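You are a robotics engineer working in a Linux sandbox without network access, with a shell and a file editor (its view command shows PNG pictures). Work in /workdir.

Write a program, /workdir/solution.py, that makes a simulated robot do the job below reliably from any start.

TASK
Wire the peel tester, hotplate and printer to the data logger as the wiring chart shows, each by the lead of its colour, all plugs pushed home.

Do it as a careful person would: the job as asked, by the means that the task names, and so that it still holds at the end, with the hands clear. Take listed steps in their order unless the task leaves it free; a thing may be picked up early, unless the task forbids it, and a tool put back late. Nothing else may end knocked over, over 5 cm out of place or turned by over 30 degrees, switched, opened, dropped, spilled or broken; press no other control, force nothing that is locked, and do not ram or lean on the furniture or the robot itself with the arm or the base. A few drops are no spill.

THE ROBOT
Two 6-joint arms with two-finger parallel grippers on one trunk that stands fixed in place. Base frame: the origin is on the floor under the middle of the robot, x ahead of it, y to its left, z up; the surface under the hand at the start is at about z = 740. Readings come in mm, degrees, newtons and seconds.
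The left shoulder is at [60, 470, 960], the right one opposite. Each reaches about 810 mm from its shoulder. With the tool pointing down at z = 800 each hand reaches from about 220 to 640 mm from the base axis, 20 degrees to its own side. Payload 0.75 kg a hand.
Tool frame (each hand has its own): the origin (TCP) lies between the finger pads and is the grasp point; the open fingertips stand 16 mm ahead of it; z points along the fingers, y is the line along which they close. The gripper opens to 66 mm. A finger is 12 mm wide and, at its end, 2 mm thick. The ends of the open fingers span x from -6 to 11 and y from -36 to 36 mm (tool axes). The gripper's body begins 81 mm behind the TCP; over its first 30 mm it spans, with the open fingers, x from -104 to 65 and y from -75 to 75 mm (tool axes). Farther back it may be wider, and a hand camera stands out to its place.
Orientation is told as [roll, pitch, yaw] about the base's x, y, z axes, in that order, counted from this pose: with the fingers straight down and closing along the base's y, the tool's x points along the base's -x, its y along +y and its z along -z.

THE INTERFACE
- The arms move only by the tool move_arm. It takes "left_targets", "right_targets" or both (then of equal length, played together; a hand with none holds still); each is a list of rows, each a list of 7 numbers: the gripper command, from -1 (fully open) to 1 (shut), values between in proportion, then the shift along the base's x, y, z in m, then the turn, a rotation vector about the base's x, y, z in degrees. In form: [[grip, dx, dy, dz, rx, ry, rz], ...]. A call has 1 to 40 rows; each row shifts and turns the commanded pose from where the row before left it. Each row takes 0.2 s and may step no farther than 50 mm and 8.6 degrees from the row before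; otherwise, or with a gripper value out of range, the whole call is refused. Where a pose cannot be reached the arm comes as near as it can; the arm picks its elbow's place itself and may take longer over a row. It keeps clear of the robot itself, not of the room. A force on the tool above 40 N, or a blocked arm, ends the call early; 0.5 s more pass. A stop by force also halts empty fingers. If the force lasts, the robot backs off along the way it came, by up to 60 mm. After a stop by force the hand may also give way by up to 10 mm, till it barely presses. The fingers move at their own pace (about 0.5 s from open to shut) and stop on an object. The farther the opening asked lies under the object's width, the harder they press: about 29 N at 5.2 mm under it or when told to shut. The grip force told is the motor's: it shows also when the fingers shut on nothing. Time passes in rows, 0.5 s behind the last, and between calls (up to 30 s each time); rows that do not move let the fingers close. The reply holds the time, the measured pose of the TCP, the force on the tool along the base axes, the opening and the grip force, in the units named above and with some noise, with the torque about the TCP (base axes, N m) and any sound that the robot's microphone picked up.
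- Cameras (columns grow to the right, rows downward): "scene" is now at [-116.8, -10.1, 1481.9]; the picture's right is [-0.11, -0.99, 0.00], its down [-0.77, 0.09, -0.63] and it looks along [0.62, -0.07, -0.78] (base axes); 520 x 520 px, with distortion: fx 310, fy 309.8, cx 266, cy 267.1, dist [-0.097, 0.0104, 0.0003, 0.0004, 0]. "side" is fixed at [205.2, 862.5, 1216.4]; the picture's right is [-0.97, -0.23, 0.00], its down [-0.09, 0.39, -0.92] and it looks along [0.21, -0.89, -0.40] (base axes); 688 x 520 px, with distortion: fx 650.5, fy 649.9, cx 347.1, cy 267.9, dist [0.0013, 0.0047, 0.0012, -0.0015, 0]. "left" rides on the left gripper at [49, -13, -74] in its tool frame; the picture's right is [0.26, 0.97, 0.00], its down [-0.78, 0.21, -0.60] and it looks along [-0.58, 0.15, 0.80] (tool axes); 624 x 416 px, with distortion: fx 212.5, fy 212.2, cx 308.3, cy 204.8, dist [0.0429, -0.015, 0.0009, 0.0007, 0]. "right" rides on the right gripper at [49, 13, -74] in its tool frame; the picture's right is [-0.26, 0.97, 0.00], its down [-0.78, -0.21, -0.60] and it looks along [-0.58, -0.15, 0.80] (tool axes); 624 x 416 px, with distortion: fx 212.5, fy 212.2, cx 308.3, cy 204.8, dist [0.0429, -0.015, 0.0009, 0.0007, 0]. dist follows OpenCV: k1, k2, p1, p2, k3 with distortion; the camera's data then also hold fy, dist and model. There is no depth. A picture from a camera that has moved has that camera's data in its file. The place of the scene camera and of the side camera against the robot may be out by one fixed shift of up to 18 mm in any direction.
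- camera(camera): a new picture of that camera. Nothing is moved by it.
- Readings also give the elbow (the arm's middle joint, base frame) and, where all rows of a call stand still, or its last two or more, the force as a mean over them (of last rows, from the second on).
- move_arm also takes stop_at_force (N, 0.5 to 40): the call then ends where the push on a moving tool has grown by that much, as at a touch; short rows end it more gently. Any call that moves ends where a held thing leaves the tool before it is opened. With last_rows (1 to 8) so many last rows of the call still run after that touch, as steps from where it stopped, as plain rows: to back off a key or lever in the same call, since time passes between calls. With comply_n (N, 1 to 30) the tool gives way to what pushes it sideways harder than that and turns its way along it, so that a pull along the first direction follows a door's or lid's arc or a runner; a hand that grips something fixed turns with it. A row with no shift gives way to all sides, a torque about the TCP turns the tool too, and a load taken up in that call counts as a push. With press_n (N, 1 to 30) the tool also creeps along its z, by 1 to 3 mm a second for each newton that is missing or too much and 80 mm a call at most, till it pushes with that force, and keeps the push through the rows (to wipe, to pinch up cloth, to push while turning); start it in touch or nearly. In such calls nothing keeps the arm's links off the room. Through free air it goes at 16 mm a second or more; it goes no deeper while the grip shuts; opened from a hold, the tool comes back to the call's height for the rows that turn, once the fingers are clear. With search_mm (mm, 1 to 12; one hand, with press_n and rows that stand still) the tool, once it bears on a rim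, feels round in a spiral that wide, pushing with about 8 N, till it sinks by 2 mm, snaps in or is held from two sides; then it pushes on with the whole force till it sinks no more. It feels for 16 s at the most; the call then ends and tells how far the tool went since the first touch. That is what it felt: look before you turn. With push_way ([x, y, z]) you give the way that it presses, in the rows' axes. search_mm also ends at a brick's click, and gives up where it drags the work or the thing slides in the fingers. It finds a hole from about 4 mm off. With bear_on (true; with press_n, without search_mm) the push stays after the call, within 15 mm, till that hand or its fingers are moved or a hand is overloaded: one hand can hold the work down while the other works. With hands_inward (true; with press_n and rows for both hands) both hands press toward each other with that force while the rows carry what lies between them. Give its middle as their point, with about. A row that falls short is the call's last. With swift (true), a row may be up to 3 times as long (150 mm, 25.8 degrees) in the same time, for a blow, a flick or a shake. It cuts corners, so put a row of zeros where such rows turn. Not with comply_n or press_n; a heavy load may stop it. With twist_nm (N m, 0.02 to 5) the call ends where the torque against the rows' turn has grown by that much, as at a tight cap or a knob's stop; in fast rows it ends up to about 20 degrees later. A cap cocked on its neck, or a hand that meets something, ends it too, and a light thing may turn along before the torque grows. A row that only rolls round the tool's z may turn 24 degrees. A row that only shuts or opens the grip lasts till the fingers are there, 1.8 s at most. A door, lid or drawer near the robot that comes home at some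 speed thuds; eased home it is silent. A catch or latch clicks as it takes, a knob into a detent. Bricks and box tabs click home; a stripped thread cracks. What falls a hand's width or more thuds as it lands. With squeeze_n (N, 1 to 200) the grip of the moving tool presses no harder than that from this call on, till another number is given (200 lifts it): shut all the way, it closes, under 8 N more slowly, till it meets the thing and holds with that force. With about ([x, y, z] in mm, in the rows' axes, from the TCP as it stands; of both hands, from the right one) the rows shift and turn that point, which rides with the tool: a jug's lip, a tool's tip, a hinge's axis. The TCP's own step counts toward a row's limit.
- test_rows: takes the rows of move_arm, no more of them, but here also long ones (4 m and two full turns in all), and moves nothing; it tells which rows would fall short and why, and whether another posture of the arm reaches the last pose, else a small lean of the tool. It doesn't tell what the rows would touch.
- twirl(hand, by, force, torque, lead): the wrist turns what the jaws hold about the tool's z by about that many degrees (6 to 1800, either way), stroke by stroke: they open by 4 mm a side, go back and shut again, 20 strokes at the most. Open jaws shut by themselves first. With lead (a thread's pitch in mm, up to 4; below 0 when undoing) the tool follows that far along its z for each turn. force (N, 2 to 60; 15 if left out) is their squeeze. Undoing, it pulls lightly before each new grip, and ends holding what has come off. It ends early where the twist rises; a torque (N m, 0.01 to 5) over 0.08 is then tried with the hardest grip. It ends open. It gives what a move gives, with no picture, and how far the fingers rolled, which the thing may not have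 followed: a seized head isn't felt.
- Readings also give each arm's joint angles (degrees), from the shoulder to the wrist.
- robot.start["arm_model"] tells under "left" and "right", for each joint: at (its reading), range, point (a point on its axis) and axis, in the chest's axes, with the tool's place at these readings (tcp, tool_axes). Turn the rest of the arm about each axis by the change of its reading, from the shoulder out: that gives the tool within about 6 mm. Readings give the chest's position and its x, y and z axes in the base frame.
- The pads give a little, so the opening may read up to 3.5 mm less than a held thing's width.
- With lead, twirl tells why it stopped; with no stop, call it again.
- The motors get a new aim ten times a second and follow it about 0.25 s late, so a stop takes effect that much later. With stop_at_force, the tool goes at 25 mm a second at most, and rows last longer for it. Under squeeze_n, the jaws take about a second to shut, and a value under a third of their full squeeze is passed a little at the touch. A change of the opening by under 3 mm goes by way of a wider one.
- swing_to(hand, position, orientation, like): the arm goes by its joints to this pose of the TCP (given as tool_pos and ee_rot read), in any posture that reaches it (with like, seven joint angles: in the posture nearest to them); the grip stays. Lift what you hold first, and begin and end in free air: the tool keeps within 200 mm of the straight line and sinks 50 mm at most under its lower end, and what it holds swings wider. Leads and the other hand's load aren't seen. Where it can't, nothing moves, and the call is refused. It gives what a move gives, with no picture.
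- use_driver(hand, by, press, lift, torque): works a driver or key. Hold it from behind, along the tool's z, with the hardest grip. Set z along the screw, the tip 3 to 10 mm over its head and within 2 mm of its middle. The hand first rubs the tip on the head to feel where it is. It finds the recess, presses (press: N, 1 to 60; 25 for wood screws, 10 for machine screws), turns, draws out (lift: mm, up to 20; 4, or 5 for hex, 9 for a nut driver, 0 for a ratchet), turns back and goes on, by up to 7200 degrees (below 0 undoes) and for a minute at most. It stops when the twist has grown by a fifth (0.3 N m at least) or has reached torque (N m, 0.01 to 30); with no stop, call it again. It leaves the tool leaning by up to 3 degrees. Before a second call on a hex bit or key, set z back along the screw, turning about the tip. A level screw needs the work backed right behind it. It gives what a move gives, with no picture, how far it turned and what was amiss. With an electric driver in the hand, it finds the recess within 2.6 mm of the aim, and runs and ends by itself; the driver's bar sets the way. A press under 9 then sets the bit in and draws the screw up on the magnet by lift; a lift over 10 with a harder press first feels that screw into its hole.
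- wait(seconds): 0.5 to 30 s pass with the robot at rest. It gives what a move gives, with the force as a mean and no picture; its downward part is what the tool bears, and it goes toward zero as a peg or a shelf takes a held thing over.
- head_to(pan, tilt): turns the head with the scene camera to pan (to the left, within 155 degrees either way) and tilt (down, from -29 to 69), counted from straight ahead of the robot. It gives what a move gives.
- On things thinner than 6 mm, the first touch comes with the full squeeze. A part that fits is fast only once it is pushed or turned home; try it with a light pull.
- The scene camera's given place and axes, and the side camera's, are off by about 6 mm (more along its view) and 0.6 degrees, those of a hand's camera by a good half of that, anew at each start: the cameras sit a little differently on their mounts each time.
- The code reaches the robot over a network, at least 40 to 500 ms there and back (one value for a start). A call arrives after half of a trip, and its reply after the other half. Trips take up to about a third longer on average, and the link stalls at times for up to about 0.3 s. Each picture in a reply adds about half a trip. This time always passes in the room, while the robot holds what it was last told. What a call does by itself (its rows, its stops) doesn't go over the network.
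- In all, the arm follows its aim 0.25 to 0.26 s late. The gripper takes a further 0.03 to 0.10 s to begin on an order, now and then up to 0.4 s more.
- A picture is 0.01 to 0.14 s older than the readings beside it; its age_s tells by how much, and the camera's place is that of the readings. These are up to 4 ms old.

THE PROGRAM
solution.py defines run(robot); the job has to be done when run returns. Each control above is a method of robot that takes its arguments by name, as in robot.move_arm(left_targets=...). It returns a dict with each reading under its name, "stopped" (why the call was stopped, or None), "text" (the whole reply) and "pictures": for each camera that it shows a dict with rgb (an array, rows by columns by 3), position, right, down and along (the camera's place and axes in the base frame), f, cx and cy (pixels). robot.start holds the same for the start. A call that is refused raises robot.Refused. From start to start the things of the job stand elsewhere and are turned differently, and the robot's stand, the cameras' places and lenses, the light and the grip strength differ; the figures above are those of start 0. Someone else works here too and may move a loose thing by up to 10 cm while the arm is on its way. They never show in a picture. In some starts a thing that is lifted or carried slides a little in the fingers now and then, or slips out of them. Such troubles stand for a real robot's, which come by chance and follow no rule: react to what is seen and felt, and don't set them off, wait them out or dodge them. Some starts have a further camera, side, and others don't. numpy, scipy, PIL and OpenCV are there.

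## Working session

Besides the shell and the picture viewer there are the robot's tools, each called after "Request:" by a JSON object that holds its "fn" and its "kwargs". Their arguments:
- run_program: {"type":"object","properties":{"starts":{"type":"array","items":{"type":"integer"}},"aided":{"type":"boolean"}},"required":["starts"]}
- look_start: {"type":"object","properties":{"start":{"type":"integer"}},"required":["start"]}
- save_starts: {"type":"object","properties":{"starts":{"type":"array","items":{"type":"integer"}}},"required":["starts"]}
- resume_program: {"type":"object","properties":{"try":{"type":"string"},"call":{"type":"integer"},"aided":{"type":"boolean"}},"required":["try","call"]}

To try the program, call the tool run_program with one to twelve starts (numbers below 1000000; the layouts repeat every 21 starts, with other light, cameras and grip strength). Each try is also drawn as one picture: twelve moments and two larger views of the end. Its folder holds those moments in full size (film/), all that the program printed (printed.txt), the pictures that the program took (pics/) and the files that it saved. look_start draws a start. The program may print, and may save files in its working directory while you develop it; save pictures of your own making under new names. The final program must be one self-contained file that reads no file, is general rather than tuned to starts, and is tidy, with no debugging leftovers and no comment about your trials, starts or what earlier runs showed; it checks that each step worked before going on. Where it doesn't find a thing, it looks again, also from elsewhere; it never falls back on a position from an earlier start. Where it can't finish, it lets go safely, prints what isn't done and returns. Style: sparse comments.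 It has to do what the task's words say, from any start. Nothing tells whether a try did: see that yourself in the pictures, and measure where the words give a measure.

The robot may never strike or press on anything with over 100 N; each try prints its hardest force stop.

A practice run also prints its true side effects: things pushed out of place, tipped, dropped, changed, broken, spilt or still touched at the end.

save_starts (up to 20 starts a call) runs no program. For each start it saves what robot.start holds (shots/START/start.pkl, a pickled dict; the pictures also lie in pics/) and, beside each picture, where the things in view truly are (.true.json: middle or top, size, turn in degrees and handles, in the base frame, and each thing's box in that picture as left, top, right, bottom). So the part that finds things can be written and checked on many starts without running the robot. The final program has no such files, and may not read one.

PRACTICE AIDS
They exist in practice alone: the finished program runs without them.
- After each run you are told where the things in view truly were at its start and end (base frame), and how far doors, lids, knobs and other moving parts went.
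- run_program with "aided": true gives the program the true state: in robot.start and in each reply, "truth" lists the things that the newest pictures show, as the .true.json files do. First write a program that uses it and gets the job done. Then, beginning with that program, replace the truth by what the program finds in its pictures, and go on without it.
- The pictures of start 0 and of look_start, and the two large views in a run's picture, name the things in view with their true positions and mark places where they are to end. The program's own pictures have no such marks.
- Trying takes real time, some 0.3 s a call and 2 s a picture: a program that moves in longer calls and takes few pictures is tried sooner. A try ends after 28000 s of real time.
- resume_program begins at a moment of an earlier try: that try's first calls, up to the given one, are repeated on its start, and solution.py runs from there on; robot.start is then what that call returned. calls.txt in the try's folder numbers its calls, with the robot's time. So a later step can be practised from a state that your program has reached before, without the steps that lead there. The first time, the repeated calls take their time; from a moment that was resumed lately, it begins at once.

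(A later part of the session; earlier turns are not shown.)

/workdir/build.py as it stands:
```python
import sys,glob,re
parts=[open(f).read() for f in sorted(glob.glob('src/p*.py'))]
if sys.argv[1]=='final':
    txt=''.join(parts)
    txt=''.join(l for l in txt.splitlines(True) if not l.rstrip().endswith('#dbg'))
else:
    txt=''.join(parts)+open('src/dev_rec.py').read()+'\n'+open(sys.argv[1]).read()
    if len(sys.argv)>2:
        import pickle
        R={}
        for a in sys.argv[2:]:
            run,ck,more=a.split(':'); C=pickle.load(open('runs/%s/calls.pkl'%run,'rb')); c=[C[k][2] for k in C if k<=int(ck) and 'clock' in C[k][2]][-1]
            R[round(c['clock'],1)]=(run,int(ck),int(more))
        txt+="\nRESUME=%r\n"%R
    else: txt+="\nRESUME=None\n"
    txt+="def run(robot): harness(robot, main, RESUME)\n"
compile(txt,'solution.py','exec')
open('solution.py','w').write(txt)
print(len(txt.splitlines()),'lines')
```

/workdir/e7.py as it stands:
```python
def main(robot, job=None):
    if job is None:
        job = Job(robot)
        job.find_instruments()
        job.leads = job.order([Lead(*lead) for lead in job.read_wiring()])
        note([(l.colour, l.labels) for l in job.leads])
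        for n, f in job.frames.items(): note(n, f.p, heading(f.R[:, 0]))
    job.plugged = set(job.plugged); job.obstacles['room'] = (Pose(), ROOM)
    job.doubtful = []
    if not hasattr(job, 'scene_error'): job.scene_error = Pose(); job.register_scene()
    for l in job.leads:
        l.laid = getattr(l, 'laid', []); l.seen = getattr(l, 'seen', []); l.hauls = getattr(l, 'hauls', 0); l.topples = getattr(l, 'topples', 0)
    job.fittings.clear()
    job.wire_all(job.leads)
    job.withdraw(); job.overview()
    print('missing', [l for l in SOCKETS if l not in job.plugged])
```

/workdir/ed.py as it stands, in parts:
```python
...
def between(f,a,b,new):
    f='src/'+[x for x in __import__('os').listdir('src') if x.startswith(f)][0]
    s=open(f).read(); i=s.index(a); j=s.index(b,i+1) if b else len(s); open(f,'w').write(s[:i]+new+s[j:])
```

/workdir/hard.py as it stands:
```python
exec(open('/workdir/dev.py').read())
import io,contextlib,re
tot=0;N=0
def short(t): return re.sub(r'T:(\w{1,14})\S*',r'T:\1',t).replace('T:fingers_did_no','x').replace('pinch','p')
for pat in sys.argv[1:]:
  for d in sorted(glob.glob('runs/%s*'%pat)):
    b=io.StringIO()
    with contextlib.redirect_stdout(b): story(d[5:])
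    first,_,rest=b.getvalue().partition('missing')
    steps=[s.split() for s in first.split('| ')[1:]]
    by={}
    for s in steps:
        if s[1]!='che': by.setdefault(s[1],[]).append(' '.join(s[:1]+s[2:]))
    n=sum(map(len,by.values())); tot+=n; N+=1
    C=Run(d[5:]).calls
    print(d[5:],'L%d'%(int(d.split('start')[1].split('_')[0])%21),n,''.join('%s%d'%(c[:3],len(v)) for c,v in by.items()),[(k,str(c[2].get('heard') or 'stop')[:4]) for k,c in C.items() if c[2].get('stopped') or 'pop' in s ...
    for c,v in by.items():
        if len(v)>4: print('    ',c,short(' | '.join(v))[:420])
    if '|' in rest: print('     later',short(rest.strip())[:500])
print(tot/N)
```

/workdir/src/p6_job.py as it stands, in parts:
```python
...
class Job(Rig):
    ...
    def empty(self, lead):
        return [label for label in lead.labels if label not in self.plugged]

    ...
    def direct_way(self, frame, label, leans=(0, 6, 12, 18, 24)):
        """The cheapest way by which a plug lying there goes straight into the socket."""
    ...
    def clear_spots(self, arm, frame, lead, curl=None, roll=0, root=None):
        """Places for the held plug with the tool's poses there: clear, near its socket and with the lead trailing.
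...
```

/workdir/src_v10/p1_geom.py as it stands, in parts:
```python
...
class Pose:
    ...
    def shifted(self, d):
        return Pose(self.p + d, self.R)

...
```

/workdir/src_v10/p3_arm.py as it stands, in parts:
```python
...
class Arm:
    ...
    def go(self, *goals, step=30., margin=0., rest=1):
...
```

```bash
cd /workdir && python3 - <<'E'
from ed import *
between('p6',"        chosen = None\n","        if chosen is None:",'''        best, chosen = -1, None
        for spot, goal in itertools.islice(self.clear_spots(arm, frame, lead, **shape), 150):
            # The lead may draw the plug aside once it is let go.
            ways = (self.direct_way(spot.shifted([0, y, 0]), self.empty(lead)[0], (0,)) for y in (0, 20, -20))
            count = len(list(itertools.takewhile(bool, ways)))
            if count > best:
                best, chosen = count, (spot, goal)
            if count == 3:
                break
''')
E
grep -n "def shifted" -A2 src/p1_geom.py; python3 build.py e7.py
```

```text
56:    def shifted(self, d):
57-        return Pose(self.p + d, self.R)
58-
1991 lines
```

Request:
{"fn": "run_program", "kwargs": {"starts": [320,321,322,324,325,326,327,333,334,337,352,356]}}

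```text
start 320: the program ran to its end; ended at 1646 s after 818 calls; force stops 0; side effects: none; picture: runs/039_start320/film.png
truly, at the start (base frame, mm): red lead middle [332.0, 238.0, 742.0]; red plug middle [325.0, 390.0, 746.0], turned -5.0 degrees; red plug middle [365.0, 386.0, 746.0], turned -5.0 degrees; blue lead middle [297.0, -247.0, 742.0]; blue plug middle [363.0, -384.0, 746.0], turned -147.0 degrees; blue plug middle [396.0, -362.0, 746.0], turned -147.0 degrees; black lead middle [410.0, 172.0, 743.0]; black plug middle [408.0, 336.0, 746.0], turned -11.0 degrees; black plug middle [446.0, 297.0, 746.0], turned 12.0 degrees; yellow lead middle [244.0, 279.0, 742.0]; yellow plug middle [235.0, 431.0, 746.0], turned -4.0 degrees; yellow plug middle [275.0, 428.0, 746.0], turned -4.0 degrees; orange lead middle [401.0, -8.0, 743.0]; orange plug middle [376.0, -155.0, 746.0], turned 179.0 degrees; orange plug middle [416.0, -156.0, 746.0], turned 179.0 degrees; green lead middle [352.0, -138.0, 742.0]
truly, at the end (base frame, mm): red lead middle [344.0, 251.0, 755.0]; red plug middle [473.0, 380.0, 776.0], turned -90.0 degrees; red plug middle [473.0, 113.0, 776.0], turned -90.0 degrees; blue lead middle [333.0, 216.0, 753.0]; blue plug middle [473.0, 155.0, 776.0], turned -89.0 degrees; blue plug middle [473.0, 320.0, 776.0], turned -90.0 degrees; black lead middle [410.0, 97.0, 758.0]; black plug middle [471.0, 260.0, 776.0], turned -90.0 degrees; black plug middle [471.0, 29.0, 776.0], turned -90.0 degrees; yellow lead middle [334.0, -37.0, 754.0]; yellow plug middle [473.0, 71.0, 776.0], turned -89.0 degrees; yellow plug middle [473.0, -148.0, 776.0], turned -91.0 degrees; orange lead middle [394.0, -51.0, 754.0];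 orange plug middle [471.0, -211.0, 776.0], turned -92.0 degrees; orange plug middle [471.0, -13.0, 776.0], turned -90.0 degrees; green lead middle [364.0, -192.0, 753.0]
missing []

start 321: the program ran to its end; ended at 3032 s after 1500 calls; force stops 0; side effects: none; picture: runs/039_start321/film.png
truly, at the start (base frame, mm): red lead middle [253.0, 80.0, 743.0]; red plug middle [258.0, 232.0, 746.0], turned -10.0 degrees; red plug middle [298.0, 225.0, 746.0], turned -10.0 degrees; blue lead middle [270.0, -115.0, 742.0]; blue plug middle [258.0, -267.0, 746.0], turned -177.0 degrees; blue plug middle [298.0, -265.0, 746.0], turned -177.0 degrees; black lead middle [417.0, 72.0, 745.0]; black plug middle [426.0, 219.0, 747.0], turned -14.0 degrees; black plug middle [469.0, 213.0, 746.0], turned -12.0 degrees; yellow lead middle [379.0, 180.0, 743.0]; yellow plug middle [312.0, 306.0, 746.0], turned 7.0 degrees; yellow plug middle [345.0, 335.0, 746.0], turned 23.0 degrees; orange lead middle [466.0, -77.0, 742.0]; orange plug middle [430.0, -219.0, 746.0], turned 166.0 degrees; orange plug middle [469.0, -228.0, 746.0], turned 166.0 degrees; green lead middle [380.0, -139.0, 743.0]
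truly, at the end (base frame, mm): red lead middle [391.0, 196.0, 754.0]; red plug middle [523.0, 330.0, 776.0], turned -90.0 degrees; red plug middle [523.0, 63.0, 776.0], turned -90.0 degrees; blue lead middle [262.0, 53.0, 27.0]; blue plug middle [164.0, 165.0, 54.0], turned 59.0 degrees; blue plug middle [135.0, 123.0, 52.0], turned 61.0 degrees; black lead middle [469.0, 41.0, 761.0]; black plug middle [521.0, 210.0, 776.0], turned -89.0 degrees; black plug middle [521.0, -21.0, 776.0], turned -90.0 degrees; yellow lead middle [466.0, -52.0, 760.0]; yellow plug middle [523.0, 21.0, 776.0], turned 90.0 degrees; yellow plug middle [523.0, -198.0, 776.0], turned 89.0 degrees; orange lead middle [397.0, -181.0, 756.0]; orange plug middle [521.0, -262.0, 776.0], turned -90.0 degrees; orange plug middle [521.0, -63.0, 776.0], turned -90.0 degrees; green lead middle [390.0, -232.0, 754.0]
^^^^^^^^^^^^^^^^^^^^^
RuntimeError: cap

start 322: the program ran to its end; ended at 1750 s after 870 calls; force stops 0; side effects: lg yellow lead b is still touched; picture: runs/039_start322/film.png
truly, at the start (base frame, mm): red lead middle [466.0, 321.0, 745.0]; red plug middle [390.0, 449.0, 746.0], turned 26.0 degrees; red plug middle [426.0, 466.0, 746.0], turned 26.0 degrees; blue lead middle [301.0, 26.0, 742.0]; blue plug middle [304.0, -125.0, 746.0], turned -171.0 degrees; blue plug middle [344.0, -120.0, 746.0], turned -171.0 degrees; black lead middle [423.0, 166.0, 742.0]; black plug middle [432.0, 315.0, 746.0], turned -11.0 degrees; black plug middle [471.0, 307.0, 746.0], turned -11.0 degrees; yellow lead middle [270.0, 324.0, 742.0]; yellow plug middle [286.0, 474.0, 746.0], turned -14.0 degrees; yellow plug middle [325.0, 465.0, 746.0], turned -14.0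 degrees; orange lead middle [480.0, -107.0, 742.0]; orange plug middle [454.0, -249.0, 746.0], turned 166.0 degrees; orange plug middle [493.0, -258.0, 746.0], turned 166.0 degrees; green lead middle [374.0, -99.0, 742.0]
truly, at the end (base frame, mm): red lead middle [389.0, 294.0, 755.0]; red plug middle [523.0, 430.0, 776.0], turned -90.0 degrees; red plug middle [523.0, 163.0, 776.0], turned -90.0 degrees; blue lead middle [378.0, 290.0, 756.0]; blue plug middle [523.0, 205.0, 776.0], turned -90.0 degrees; blue plug middle [523.0, 370.0, 776.0], turned -90.0 degrees; black lead middle [389.0, 185.0, 752.0]; black plug middle [521.0, 310.0, 776.0], turned -89.0 degrees; black plug middle [521.0, 79.0, 776.0], turned -90.0 degrees; yellow lead middle [257.0, -56.0, 60.0]; yellow plug middle [209.0, -97.0, 52.0], turned -64.0 degrees; yellow plug middle [94.0, 45.0, 146.0], turned 78.0 degrees; orange lead middle [419.0, -51.0, 755.0]; orange plug middle [521.0, -162.0, 776.0], turned -90.0 degrees; orange plug middle [521.0, 37.0, 776.0], turned -89.0 degrees; green lead middle [445.0, -101.0, 753.0]
missing ['CH 3', 'PROBE']

start 324: the program ran to its end; ended at 1517 s after 850 calls; force stops 0; side effects: none; picture: runs/039_start324/film.png
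truly, at the start (base frame, mm): red lead middle [411.0, 267.0, 746.0]; red plug middle [441.0, 412.0, 746.0], turned -20.0 degrees; red plug middle [479.0, 399.0, 746.0], turned -20.0 degrees; blue lead middle [383.0, -93.0, 743.0]; blue plug middle [298.0, -212.0, 746.0], turned 148.0 degrees; blue plug middle [327.0, -239.0, 746.0], turned 155.0 degrees; black lead middle [462.0, 164.0, 742.0]; black plug middle [459.0, 314.0, 746.0], turned -6.0 degrees; black plug middle [499.0, 309.0, 746.0], turned -6.0 degrees; yellow lead middle [377.0, 96.0, 744.0]; yellow plug middle [340.0, 244.0, 746.0], turned 3.0 degrees; yellow plug middle [380.0, 246.0, 746.0], turned 4.0 degrees; orange lead middle [499.0, -172.0, 753.0]; orange plug middle [451.0, -313.0, 746.0], turned 133.0 degrees; orange plug middle [491.0, -319.0, 746.0], turned 177.0 degrees; green lead middle [449.0, -243.0, 742.0]
truly, at the end (base frame, mm): red lead middle [418.0, 177.0, 765.0]; red plug middle [523.0, 63.0, 776.0], turned 90.0 degrees; red plug middle [523.0, 330.0, 776.0], turned 90.0 degrees; blue lead middle [478.0, 103.0, 772.0]; blue plug middle [523.0, 105.0, 776.0], turned 91.0 degrees; blue plug middle [523.0, 270.0, 776.0], turned 90.0 degrees; black lead middle [434.0, 140.0, 761.0]; black plug middle [521.0, 210.0, 776.0], turned 90.0 degrees; black plug middle [520.0, -20.0, 776.0], turned -93.0 degrees; yellow lead middle [458.0, -42.0, 772.0]; yellow plug middle [523.0, 21.0, 776.0], turned -91.0 degrees; yellow plug middle [523.0, -197.0, 776.0], turned 88.0 degrees; orange lead middle [471.0, -123.0, 757.0]; orange plug middle [521.0, -262.0, 776.0], turned -91.0 degrees; orange plug middle [521.0, -63.0, 776.0], turned -91.0 degrees; green lead middle [465.0, -215.0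, 755.0]
missing []

start 325: the program ran to its end; ended at 1007 s after 682 calls; force stops 0; side effects: none; picture: runs/039_start325/film.png
truly, at the start (base frame, mm): red lead middle [486.0, 279.0, 743.0]; red plug middle [424.0, 409.0, 746.0], turned 30.0 degrees; red plug middle [458.0, 429.0, 746.0], turned 30.0 degrees; blue lead middle [287.0, -180.0, 742.0]; blue plug middle [284.0, -332.0, 746.0], turned -173.0 degrees; blue plug middle [324.0, -327.0, 746.0], turned -173.0 degrees; black lead middle [479.0, 99.0, 742.0]; black plug middle [449.0, 246.0, 746.0], turned 4.0 degrees; black plug middle [489.0, 249.0, 746.0], turned 4.0 degrees; yellow lead middle [370.0, 275.0, 742.0]; yellow plug middle [341.0, 424.0, 746.0], turned 3.0 degrees; yellow plug middle [381.0, 427.0, 746.0], turned 3.0 degrees; orange lead middle [446.0, -128.0, 744.0]; orange plug middle [459.0, -278.0, 747.0], turned -165.0 degrees; orange plug middle [497.0, -267.0, 746.0], turned -177.0 degrees; green lead middle [459.0, -143.0, 743.0]
truly, at the end (base frame, mm): red lead middle [449.0, 191.0, 757.0]; red plug middle [523.0, 380.0, 776.0], turned -90.0 degrees; red plug middle [523.0, 113.0, 776.0], turned -90.0 degrees; blue lead middle [379.0, 232.0, 755.0]; blue plug middle [523.0, 155.0, 776.0], turned -90.0 degrees; blue plug middle [523.0, 320.0, 776.0], turned -90.0 degrees; black lead middle [468.0, 111.0, 758.0]; black plug middle [521.0, 260.0, 776.0], turned -90.0 degrees; black plug middle [521.0, 29.0, 776.0], turned -91.0 degrees; yellow lead middle [396.0, -24.0, 753.0]; yellow plug middle [523.0, 71.0, 776.0], turned -89.0 degrees; yellow plug middle [523.0, -148.0, 776.0], turned -91.0 degrees; orange lead middle [471.0, -101.0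, 755.0]; orange plug middle [521.0, -212.0, 776.0], turned -91.0 degrees; orange plug middle [521.0, -13.0, 776.0], turned -91.0 degrees; green lead middle [462.0, -154.0, 758.0]
missing []

start 326: the program ran to its end; ended at 2820 s after 1500 calls; force stops 2, the hardest at 45 N; side effects: none; picture: runs/039_start326/film.png
truly, at the start (base frame, mm): red lead middle [355.0, 191.0, 742.0]; red plug middle [353.0, 342.0, 746.0], turned -7.0 degrees; red plug middle [393.0, 338.0, 746.0], turned -7.0 degrees; blue lead middle [275.0, -31.0, 743.0]; blue plug middle [259.0, -181.0, 746.0], turned 176.0 degrees; blue plug middle [273.0, -182.0, 746.0], turned 180.0 degrees; black lead middle [394.0, 69.0, 742.0]; black plug middle [438.0, 212.0, 746.0], turned -25.0 degrees; black plug middle [474.0, 195.0, 746.0], turned -25.0 degrees; yellow lead middle [272.0, 126.0, 743.0]; yellow plug middle [254.0, 276.0, 746.0], turned -1.0 degrees; yellow plug middle [294.0, 276.0, 746.0], turned -1.0 degrees; orange lead middle [377.0, -185.0, 743.0]; orange plug middle [438.0, -321.0, 747.0], turned -154.0 degrees; orange plug middle [490.0, -286.0, 747.0], turned -136.0 degrees; green lead middle [449.0, -238.0, 742.0]
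truly, at the end (base frame, mm): red lead middle [390.0, 196.0, 757.0]; red plug middle [523.0, 330.0, 776.0], turned -90.0 degrees; red plug middle [523.0, 63.0, 776.0], turned -90.0 degrees; blue lead middle [435.0, 106.0, 758.0]; blue plug middle [523.0, 270.0, 776.0], turned -90.0 degrees; blue plug middle [523.0, 105.0, 776.0], turned -89.0 degrees; black lead middle [435.0, 68.0, 760.0]; black plug middle [521.0, 210.0, 776.0], turned -89.0 degrees; black plug middle [520.0, -20.0, 775.0], turned -94.0 degrees; yellow lead middle [323.0, 24.0, 729.0]; yellow plug middle [221.0, 14.0, 558.0], turned 4.0 degrees; yellow plug middle [523.0, 21.0, 776.0], turned -90.0 degrees; orange lead middle [453.0, -219.0, 773.0]; orange plug middle [520.0, -64.0, 776.0], turned -86.0 degrees; orange plug middle [521.0, -262.0, 776.0], turned -90.0 degrees; green lead middle [443.0, -242.0, 756.0]
^^^^^^^^^^^^^^^^^^^^^
RuntimeError: cap

start 327: the program ran to its end; ended at 1223 s after 762 calls; force stops 0; side effects: none; picture: runs/039_start327/film.png
truly, at the start (base frame, mm): red lead middle [452.0, 144.0, 742.0]; red plug middle [361.0, 265.0, 746.0], turned 29.0 degrees; red plug middle [396.0, 285.0, 746.0], turned 29.0 degrees; blue lead middle [380.0, -109.0, 743.0]; blue plug middle [296.0, -235.0, 746.0], turned 155.0 degrees; blue plug middle [331.0, -252.0, 746.0], turned 154.0 degrees; black lead middle [495.0, 232.0, 744.0]; black plug middle [469.0, 376.0, 746.0], turned 7.0 degrees; black plug middle [508.0, 381.0, 746.0], turned 7.0 degrees; yellow lead middle [307.0, 293.0, 742.0]; yellow plug middle [370.0, 431.0, 746.0], turned -32.0 degrees; yellow plug middle [404.0, 410.0, 746.0], turned -32.0 degrees; orange lead middle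 [452.0, -221.0, 742.0]; orange plug middle [439.0, -369.0, 746.0], turned -177.0 degrees; orange plug middle [479.0, -368.0, 746.0], turned -177.0 degrees; green lead middle [390.0, -181.0, 743.0]
truly, at the end (base frame, mm): red lead middle [452.0, 163.0, 759.0]; red plug middle [523.0, 330.0, 776.0], turned -90.0 degrees; red plug middle [523.0, 63.0, 776.0], turned -90.0 degrees; blue lead middle [445.0, 107.0, 764.0]; blue plug middle [523.0, 105.0, 776.0], turned -90.0 degrees; blue plug middle [523.0, 270.0, 776.0], turned 101.0 degrees; black lead middle [453.0, 119.0, 768.0]; black plug middle [521.0, 210.0, 776.0], turned -90.0 degrees; black plug middle [520.0, -20.0, 776.0], turned -92.0 degrees; yellow lead middle [384.0, -88.0, 753.0]; yellow plug middle [523.0, 21.0, 776.0], turned -90.0 degrees; yellow plug middle [523.0, -198.0, 776.0], turned -90.0 degrees; orange lead middle [389.0, -167.0, 753.0]; orange plug middle [521.0, -262.0, 776.0], turned -90.0 degrees; orange plug middle [521.0, -63.0, 776.0], turned -90.0 degrees; green lead middle [452.0, -217.0, 761.0]
missing []

start 333: the program ran to its end; ended at 1161 s after 746 calls; force stops 1, the hardest at 40 N; side effects: none; picture: runs/039_start333/film.png
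truly, at the start (base frame, mm): red lead middle [394.0, 57.0, 742.0]; red plug middle [347.0, 200.0, 746.0], turned 11.0 degrees; red plug middle [386.0, 208.0, 746.0], turned 11.0 degrees; blue lead middle [300.0, -74.0, 743.0]; blue plug middle [283.0, -225.0, 746.0], turned -172.0 degrees; blue plug middle [325.0, -224.0, 746.0], turned 179.0 degrees; black lead middle [483.0, 221.0, 742.0]; black plug middle [437.0, 363.0, 746.0], turned 10.0 degrees; black plug middle [476.0, 370.0, 746.0], turned 10.0 degrees; yellow lead middle [336.0, 202.0, 743.0]; yellow plug middle [267.0, 337.0, 746.0], turned 20.0 degrees; yellow plug middle [304.0, 350.0, 746.0], turned 20.0 degrees; orange lead middle [441.0, -227.0, 742.0]; orange plug middle [449.0, -377.0, 746.0], turned -169.0 degrees; orange plug middle [489.0, -369.0, 746.0], turned -169.0 degrees; green lead middle [343.0, -182.0, 742.0]
truly, at the end (base frame, mm): red lead middle [445.0, 139.0, 768.0]; red plug middle [523.0, 330.0, 776.0], turned -90.0 degrees; red plug middle [523.0, 63.0, 776.0], turned -90.0 degrees; blue lead middle [426.0, 137.0, 759.0]; blue plug middle [523.0, 270.0, 776.0], turned -90.0 degrees; blue plug middle [523.0, 105.0, 776.0], turned -90.0 degrees; black lead middle [448.0, 126.0, 764.0]; black plug middle [521.0, 210.0, 776.0], turned 91.0 degrees; black plug middle [521.0, -21.0, 776.0], turned -90.0 degrees; yellow lead middle [488.0, -43.0, 776.0]; yellow plug middle [523.0, 21.0, 776.0], turned -87.0 degrees; yellow plug middle [523.0, -198.0, 776.0], turned 98.0 degrees; orange lead middle [382.0, -162.0, 753.0]; orange plug middle [521.0, -262.0, 776.0], turned -90.0 degrees; orange plug middle [521.0, -63.0, 775.0], turned -90.0 degrees; green lead middle [390.0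, -238.0, 756.0]
missing []

start 334: the program ran to its end; ended at 1615 s after 1054 calls; force stops 0; side effects: none; picture: runs/039_start334/film.png
truly, at the start (base frame, mm): red lead middle [424.0, 200.0, 742.0]; red plug middle [372.0, 330.0, 746.0], turned 33.0 degrees; red plug middle [406.0, 352.0, 746.0], turned 33.0 degrees; blue lead middle [271.0, -193.0, 742.0]; blue plug middle [277.0, -345.0, 746.0], turned -170.0 degrees; blue plug middle [316.0, -338.0, 746.0], turned -170.0 degrees; black lead middle [487.0, 230.0, 742.0]; black plug middle [468.0, 375.0, 746.0], turned 7.0 degrees; black plug middle [508.0, 380.0, 746.0], turned 7.0 degrees; yellow lead middle [316.0, 106.0, 742.0]; yellow plug middle [285.0, 254.0, 746.0], turned 4.0 degrees; yellow plug middle [325.0, 257.0, 746.0], turned 4.0 degrees; orange lead middle [494.0, -179.0, 742.0]; orange plug middle [459.0, -319.0, 746.0], turned 163.0 degrees; orange plug middle [497.0, -331.0, 746.0], turned 163.0 degrees; green lead middle [407.0, -88.0, 742.0]
truly, at the end (base frame, mm): red lead middle [393.0, 203.0, 754.0]; red plug middle [523.0, 330.0, 776.0], turned -90.0 degrees; red plug middle [523.0, 63.0, 776.0], turned -89.0 degrees; blue lead middle [414.0, 139.0, 755.0]; blue plug middle [523.0, 270.0, 776.0], turned -90.0 degrees; black lead middle [444.0, 127.0, 762.0]; black plug middle [521.0, 210.0, 776.0], turned -90.0 degrees; black plug middle [520.0, -21.0, 776.0], turned -92.0 degrees; yellow lead middle [413.0, -76.0, 754.0]; yellow plug middle [523.0, -198.0, 776.0], turned -91.0 degrees; yellow plug middle [523.0, 21.0, 775.0], turned -90.0 degrees; orange lead middle [387.0, -182.0, 755.0]; orange plug middle [521.0, -262.0, 776.0],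 turned -91.0 degrees; orange plug middle [521.0, -63.0, 776.0], turned -90.0 degrees; green lead middle [396.0, -223.0, 755.0]; green plug middle [523.0, -375.0, 776.0], turned -90.0 degrees
missing []

start 337: the program ran to its end; ended at 1303 s after 769 calls; force stops 0; side effects: none; picture: runs/039_start337/film.png
truly, at the start (base frame, mm): red lead middle [470.0, 255.0, 744.0]; red plug middle [444.0, 401.0, 746.0], turned 3.0 degrees; red plug middle [484.0, 404.0, 746.0], turned 3.0 degrees; blue lead middle [286.0, -138.0, 742.0]; blue plug middle [273.0, -289.0, 746.0], turned -177.0 degrees; blue plug middle [313.0, -287.0, 746.0], turned -177.0 degrees; black lead middle [398.0, 169.0, 743.0]; black plug middle [457.0, 306.0, 746.0], turned -29.0 degrees; black plug middle [492.0, 285.0, 746.0], turned -28.0 degrees; yellow lead middle [369.0, 207.0, 744.0]; yellow plug middle [339.0, 355.0, 746.0], turned 4.0 degrees; yellow plug middle [378.0, 359.0, 746.0], turned 4.0 degrees; orange lead middle [484.0, -212.0, 742.0]; orange plug middle [460.0, -354.0, 746.0], turned 167.0 degrees; orange plug middle [499.0, -363.0, 746.0], turned 167.0 degrees; green lead middle [350.0, -131.0, 742.0]
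truly, at the end (base frame, mm): red lead middle [481.0, 183.0, 775.0]; red plug middle [523.0, 330.0, 776.0], turned -90.0 degrees; red plug middle [523.0, 63.0, 776.0], turned -91.0 degrees; blue lead middle [455.0, 125.0, 776.0]; blue plug middle [523.0, 105.0, 776.0], turned -90.0 degrees; blue plug middle [523.0, 270.0, 776.0], turned -90.0 degrees; black lead middle [488.0, 120.0, 762.0]; black plug middle [520.0, -20.0, 775.0], turned -94.0 degrees; black plug middle [521.0, 210.0, 776.0], turned -90.0 degrees; yellow lead middle [482.0, -11.0, 773.0]; yellow plug middle [523.0, 21.0, 776.0], turned 90.0 degrees; yellow plug middle [523.0, -198.0, 776.0], turned -81.0 degrees; orange lead middle [397.0, -160.0, 754.0]; orange plug middle [521.0, -63.0, 776.0], turned -90.0 degrees; orange plug middle [521.0, -262.0, 776.0], turned -90.0 degrees; green lead middle [391.0, -239.0, 754.0]
missing []

start 352: the program ran to its end; ended at 1097 s after 721 calls; force stops 0; side effects: none; picture: runs/039_start352/film.png
truly, at the start (base frame, mm): red lead middle [341.0, 102.0, 742.0]; red plug middle [354.0, 253.0, 746.0], turned -12.0 degrees; red plug middle [393.0, 245.0, 746.0], turned -12.0 degrees; blue lead middle [345.0, -104.0, 743.0]; blue plug middle [277.0, -226.0, 746.0], turned 172.0 degrees; blue plug middle [308.0, -259.0, 746.0], turned 158.0 degrees; black lead middle [472.0, 245.0, 742.0]; black plug middle [455.0, 393.0, 746.0], turned -1.0 degrees; black plug middle [495.0, 393.0, 746.0], turned -1.0 degrees; yellow lead middle [300.0, 292.0, 742.0]; yellow plug middle [365.0, 429.0, 746.0], turned -33.0 degrees; yellow plug middle [399.0, 407.0, 746.0], turned -33.0 degrees; orange lead middle [411.0, -145.0, 743.0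]; orange plug middle [441.0, -292.0, 746.0], turned -159.0 degrees; orange plug middle [478.0, -277.0, 746.0], turned -158.0 degrees; green lead middle [454.0, -219.0, 747.0]
truly, at the end (base frame, mm): red lead middle [390.0, 243.0, 759.0]; red plug middle [523.0, 380.0, 776.0], turned -90.0 degrees; red plug middle [523.0, 113.0, 776.0], turned -90.0 degrees; blue lead middle [462.0, 155.0, 762.0]; blue plug middle [523.0, 155.0, 776.0], turned -89.0 degrees; blue plug middle [523.0, 320.0, 776.0], turned 118.0 degrees; black lead middle [447.0, 118.0, 755.0]; black plug middle [521.0, 260.0, 776.0], turned -89.0 degrees; black plug middle [521.0, 29.0, 776.0], turned -90.0 degrees; yellow lead middle [383.0, -38.0, 756.0]; yellow plug middle [523.0, 71.0, 776.0], turned -89.0 degrees; yellow plug middle [523.0, -148.0, 776.0], turned -91.0 degrees; orange lead middle [462.0, -42.0, 764.0]; orange plug middle [521.0, -211.0, 776.0], turned -92.0 degrees; orange plug middle [521.0, -13.0, 776.0], turned -89.0 degrees; green lead middle [405.0, -153.0, 763.0]
missing []

start 356: the program ran to its end; ended at 1577 s after 893 calls; force stops 0; side effects: none; picture: runs/039_start356/film.png
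truly, at the start (base frame, mm): red lead middle [491.0, 319.0, 743.0]; red plug middle [455.0, 461.0, 746.0], turned 14.0 degrees; red plug middle [494.0, 471.0, 746.0], turned 14.0 degrees; blue lead middle [354.0, -17.0, 742.0]; blue plug middle [274.0, -146.0, 746.0], turned 156.0 degrees; blue plug middle [311.0, -163.0, 746.0], turned 156.0 degrees; black lead middle [393.0, 218.0, 742.0]; black plug middle [439.0, 360.0, 746.0], turned -26.0 degrees; black plug middle [475.0, 343.0, 746.0], turned -26.0 degrees; yellow lead middle [267.0, 248.0, 742.0]; yellow plug middle [255.0, 399.0, 746.0], turned -3.0 degrees; yellow plug middle [295.0, 397.0, 746.0], turned -3.0 degrees; orange lead middle [476.0, -40.0, 742.0]; orange plug middle [457.0, -183.0, 746.0], turned 169.0 degrees; orange plug middle [496.0, -190.0, 746.0], turned 169.0 degrees; green lead middle [341.0, -141.0, 746.0]
truly, at the end (base frame, mm): red lead middle [411.0, 274.0, 753.0]; red plug middle [523.0, 430.0, 776.0], turned -90.0 degrees; red plug middle [523.0, 163.0, 776.0], turned -90.0 degrees; blue lead middle [474.0, 195.0, 775.0]; blue plug middle [523.0, 205.0, 776.0], turned -89.0 degrees; blue plug middle [523.0, 370.0, 776.0], turned 90.0 degrees; black lead middle [438.0, 212.0, 759.0]; black plug middle [521.0, 310.0, 776.0], turned -90.0 degrees; black plug middle [521.0, 79.0, 776.0], turned -90.0 degrees; yellow lead middle [408.0, 20.0, 759.0]; yellow plug middle [523.0, 121.0, 776.0], turned -89.0 degrees; yellow plug middle [523.0, -98.0, 776.0], turned -90.0 degrees; orange lead middle [383.0, -71.0, 754.0]; orange plug middle [521.0, -162.0, 776.0], turned -90.0 degrees; orange plug middle [520.0, 36.0, 775.0], turned -87.0 degrees; green lead middle [478.0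, -89.0, 780.0]
missing []
```

```bash
cd /workdir && ls && cp solution.py dev_last.py && cp final_v10.py solution.py && wc -l src/*.py && python3 hard.py 039 | head -150
```

```text
base.py
bd1.py
bd2.py
bk.pkl
bk1.py
bk2.py
bk3.py
bk4.py
bk5.py
bk6.py
bkF.npy
body.pkl
bp.py
bp2.py
bp3.py
bp4.py
bp5.py
build.py
bx.py
cal1.py
calib0.pkl
calib21.pkl
cam.py
ch1.py
ch2.py
db1.py
db2.py
dev.py
devp.py
e1.py
e10.py
e11.py
e12.py
e13.py
e2.py
e3.py
e4.py
e5.py
e6.py
e7.py
e8.py
e9.py
ed.py
edit1.py
edit10.py
edit11.py
edit12.py
edit13.py
edit14.py
edit15.py
edit16.py
edit2.py
edit3.py
edit4.py
edit5.py
edit6.py
edit7.py
edit8.py
edit9.py
ex1.py
ex2.py
ex3.py
exl.py
fe1.py
fe2.py
fe3.py
fg1.py
fg2.py
final_v10.py
fl1.py
fl2.py
fr1.py
fr2.py
fr3.py
fr4.py
gl.py
gp1.py
gs.py
gv.py
hard.py
init.pkl
kin.py
lg
lib0.py
mkck.py
o0.txt
o1.txt
panels0.pkl
pics
ps1.py
q1.py
q2.py
rp1.py
runs
sheet.py
shots
sl1.py
socks.pkl
solution.py
src
src_v1
src_v10
src_v2
src_v3
src_v4
src_v5
src_v6
src_v7
src_v8
src_v9
st.py
st1.py
start0
t1.py
t10.py
t11.py
t12.py
t2.py
t3.py
t4.py
t5.py
t6.py
t7.py
t8.py
t9.py
tr1.py
tr2.py
v
   61 src/dev_rec.py
  168 src/p1_geom.py
  192 src/p2_panel.py
  271 src/p3_arm.py
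  264 src/p4_plug.py
   56 src/p4z_chart.py
  175 src/p5_rig.py
  772 src/p6_job.py
   12 src/p7_run.py
 1971 total
039_start320 L5 21 bla3blu6ora2gre5yel3red2 []
     blu 130 r> put | 146 l IN:TRAVEL | 178 l p1/3.1 put | 199 l p1/3.3 put | 217 l p5/2.4 put | 236 l IN:CH1
     gre 334 r T:something_way_ | 345 r T:something_way_ | 356 r r p6/3.4 put | 374 r IN:NET | 407 r IN:DATA
039_start321 L6 24 ora2yel4bla2red2blu12gre2 [(666, 'pop'), (870, 'pop'), (895, 'thud'), (896, 'thud')]
     blu 364 r> put | 379 l IN:TRAVEL | 410 p2/2.0 haul [261.32 239.36 746. ] [107.3 169.86 0. p0/0.0 x | 479 p2/0.1 x | 512 p5/0.0 x | 542 p0/0.1 x | 575 l p1/0.0 x | 661 put l IN:CH1(1) | 713 l> T:no_blue_plug_l | 790 l> T:no_blue_plug_l | 865 put l p2/2.2 put | 895 l> T:no_blue_plug_l
     later ['TRAVEL', 'CH 1'] | 1057 blu l T:no_blue_plug_l | 1125 blu l T:no_blue_plug_l | 1191 blu l T:no_blue_plug_l | 1258 blu l T:no_blue_plug_l | 1326 blu l p3/0.0 x | 1402 blu l> T:no_blue_plug_l | 1469 blu
039_start322 L7 12 bla2red2blu2ora2gre2yel2 [(394, 'thud'), (396, 'thud')]
     later ['CH 3', 'PROBE'] | 494 yel | 564 che missing ['CH 3', 'PROBE'] | 588 yel | 658 che missing ['CH 3', 'PROBE'] | 682 yel | 752 che missing ['CH 3', 'PROBE'] | 776 yel | 846 che missing ['CH 3', 'PROBE']
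039_start324 L9 19 yel4bla2blu6ora3gre2red2 []
     blu 292 r> put | 308 l T:something_way_ | 320 l T:fingers_are_1 | 338 r> put | 353 l IN:TRAVEL | 384 l IN:CH1
039_start325 L10 14 bla2red2blu3yel3ora2gre2 []
039_start326 L11 18 bla2blu3ora2gre2yel7red2 [(408, 'stop'), (482, 'pop'), (507, 'thud'), (1017, 'pop')]
     yel 342 l p2/3.6 put | 361 l IN:CH3(1) | 407 T:left_arm_was_s | 412 p1/2.0 haul [255.27 49.28 746. ] [ 115.93 -109.35 0 p1/2.2 haul [255.71 4.1 746. ] [114.16 170.65 0. ] T:left_arm_was_s | 484 r put | 506 r T:something_way_ | 518 r IN:PROBE(1)
     later ['CH 3'] | 982 yel p3/1.7 haul [270.92  0.71 746. ] [ 99.08 170.6  0. ] r T:something_way_ | 1031 yel r IN:CH3 | 1067 che missing ['PROBE'] | 1270 yel p0/2.4 haul [247.6  87.74 746. ] [ 123.66 -109.26  0 p5/0.0 x | 1340 yel r T:no_yellow_plug | 1419 yel r T:no_yellow_plug | 1498 yel
039_start327 L12 17 blu4ora2gre3yel3bla3red2 []
039_start333 L18 15 red2blu3ora2yel4bla2gre2 [(218, 'stop')]
039_start334 L19 20 yel3blu3bla3ora6gre3red2 [(110, 'thud'), (380, 'pop')]
     ora 317 r> put | 333 r IN:OUT2 | 365 r p0/5.7 put | 383 r p2/3.0 put | 401 r p6/2.6 put | 419 r IN:HEATER
     later ['PROBE'] | 790 yel r p5/1.8 put | 807 yel r p0/5.3 put | 826 yel r IN:PROBE | 857 che missing []
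039_start337 L1 16 bla3ora3red2blu3gre2yel3 []
039_start352 L16 15 blu3ora2gre2yel3bla3red2 []
039_start356 L20 19 bla4yel3red2blu3ora3gre4 []
17.5
```

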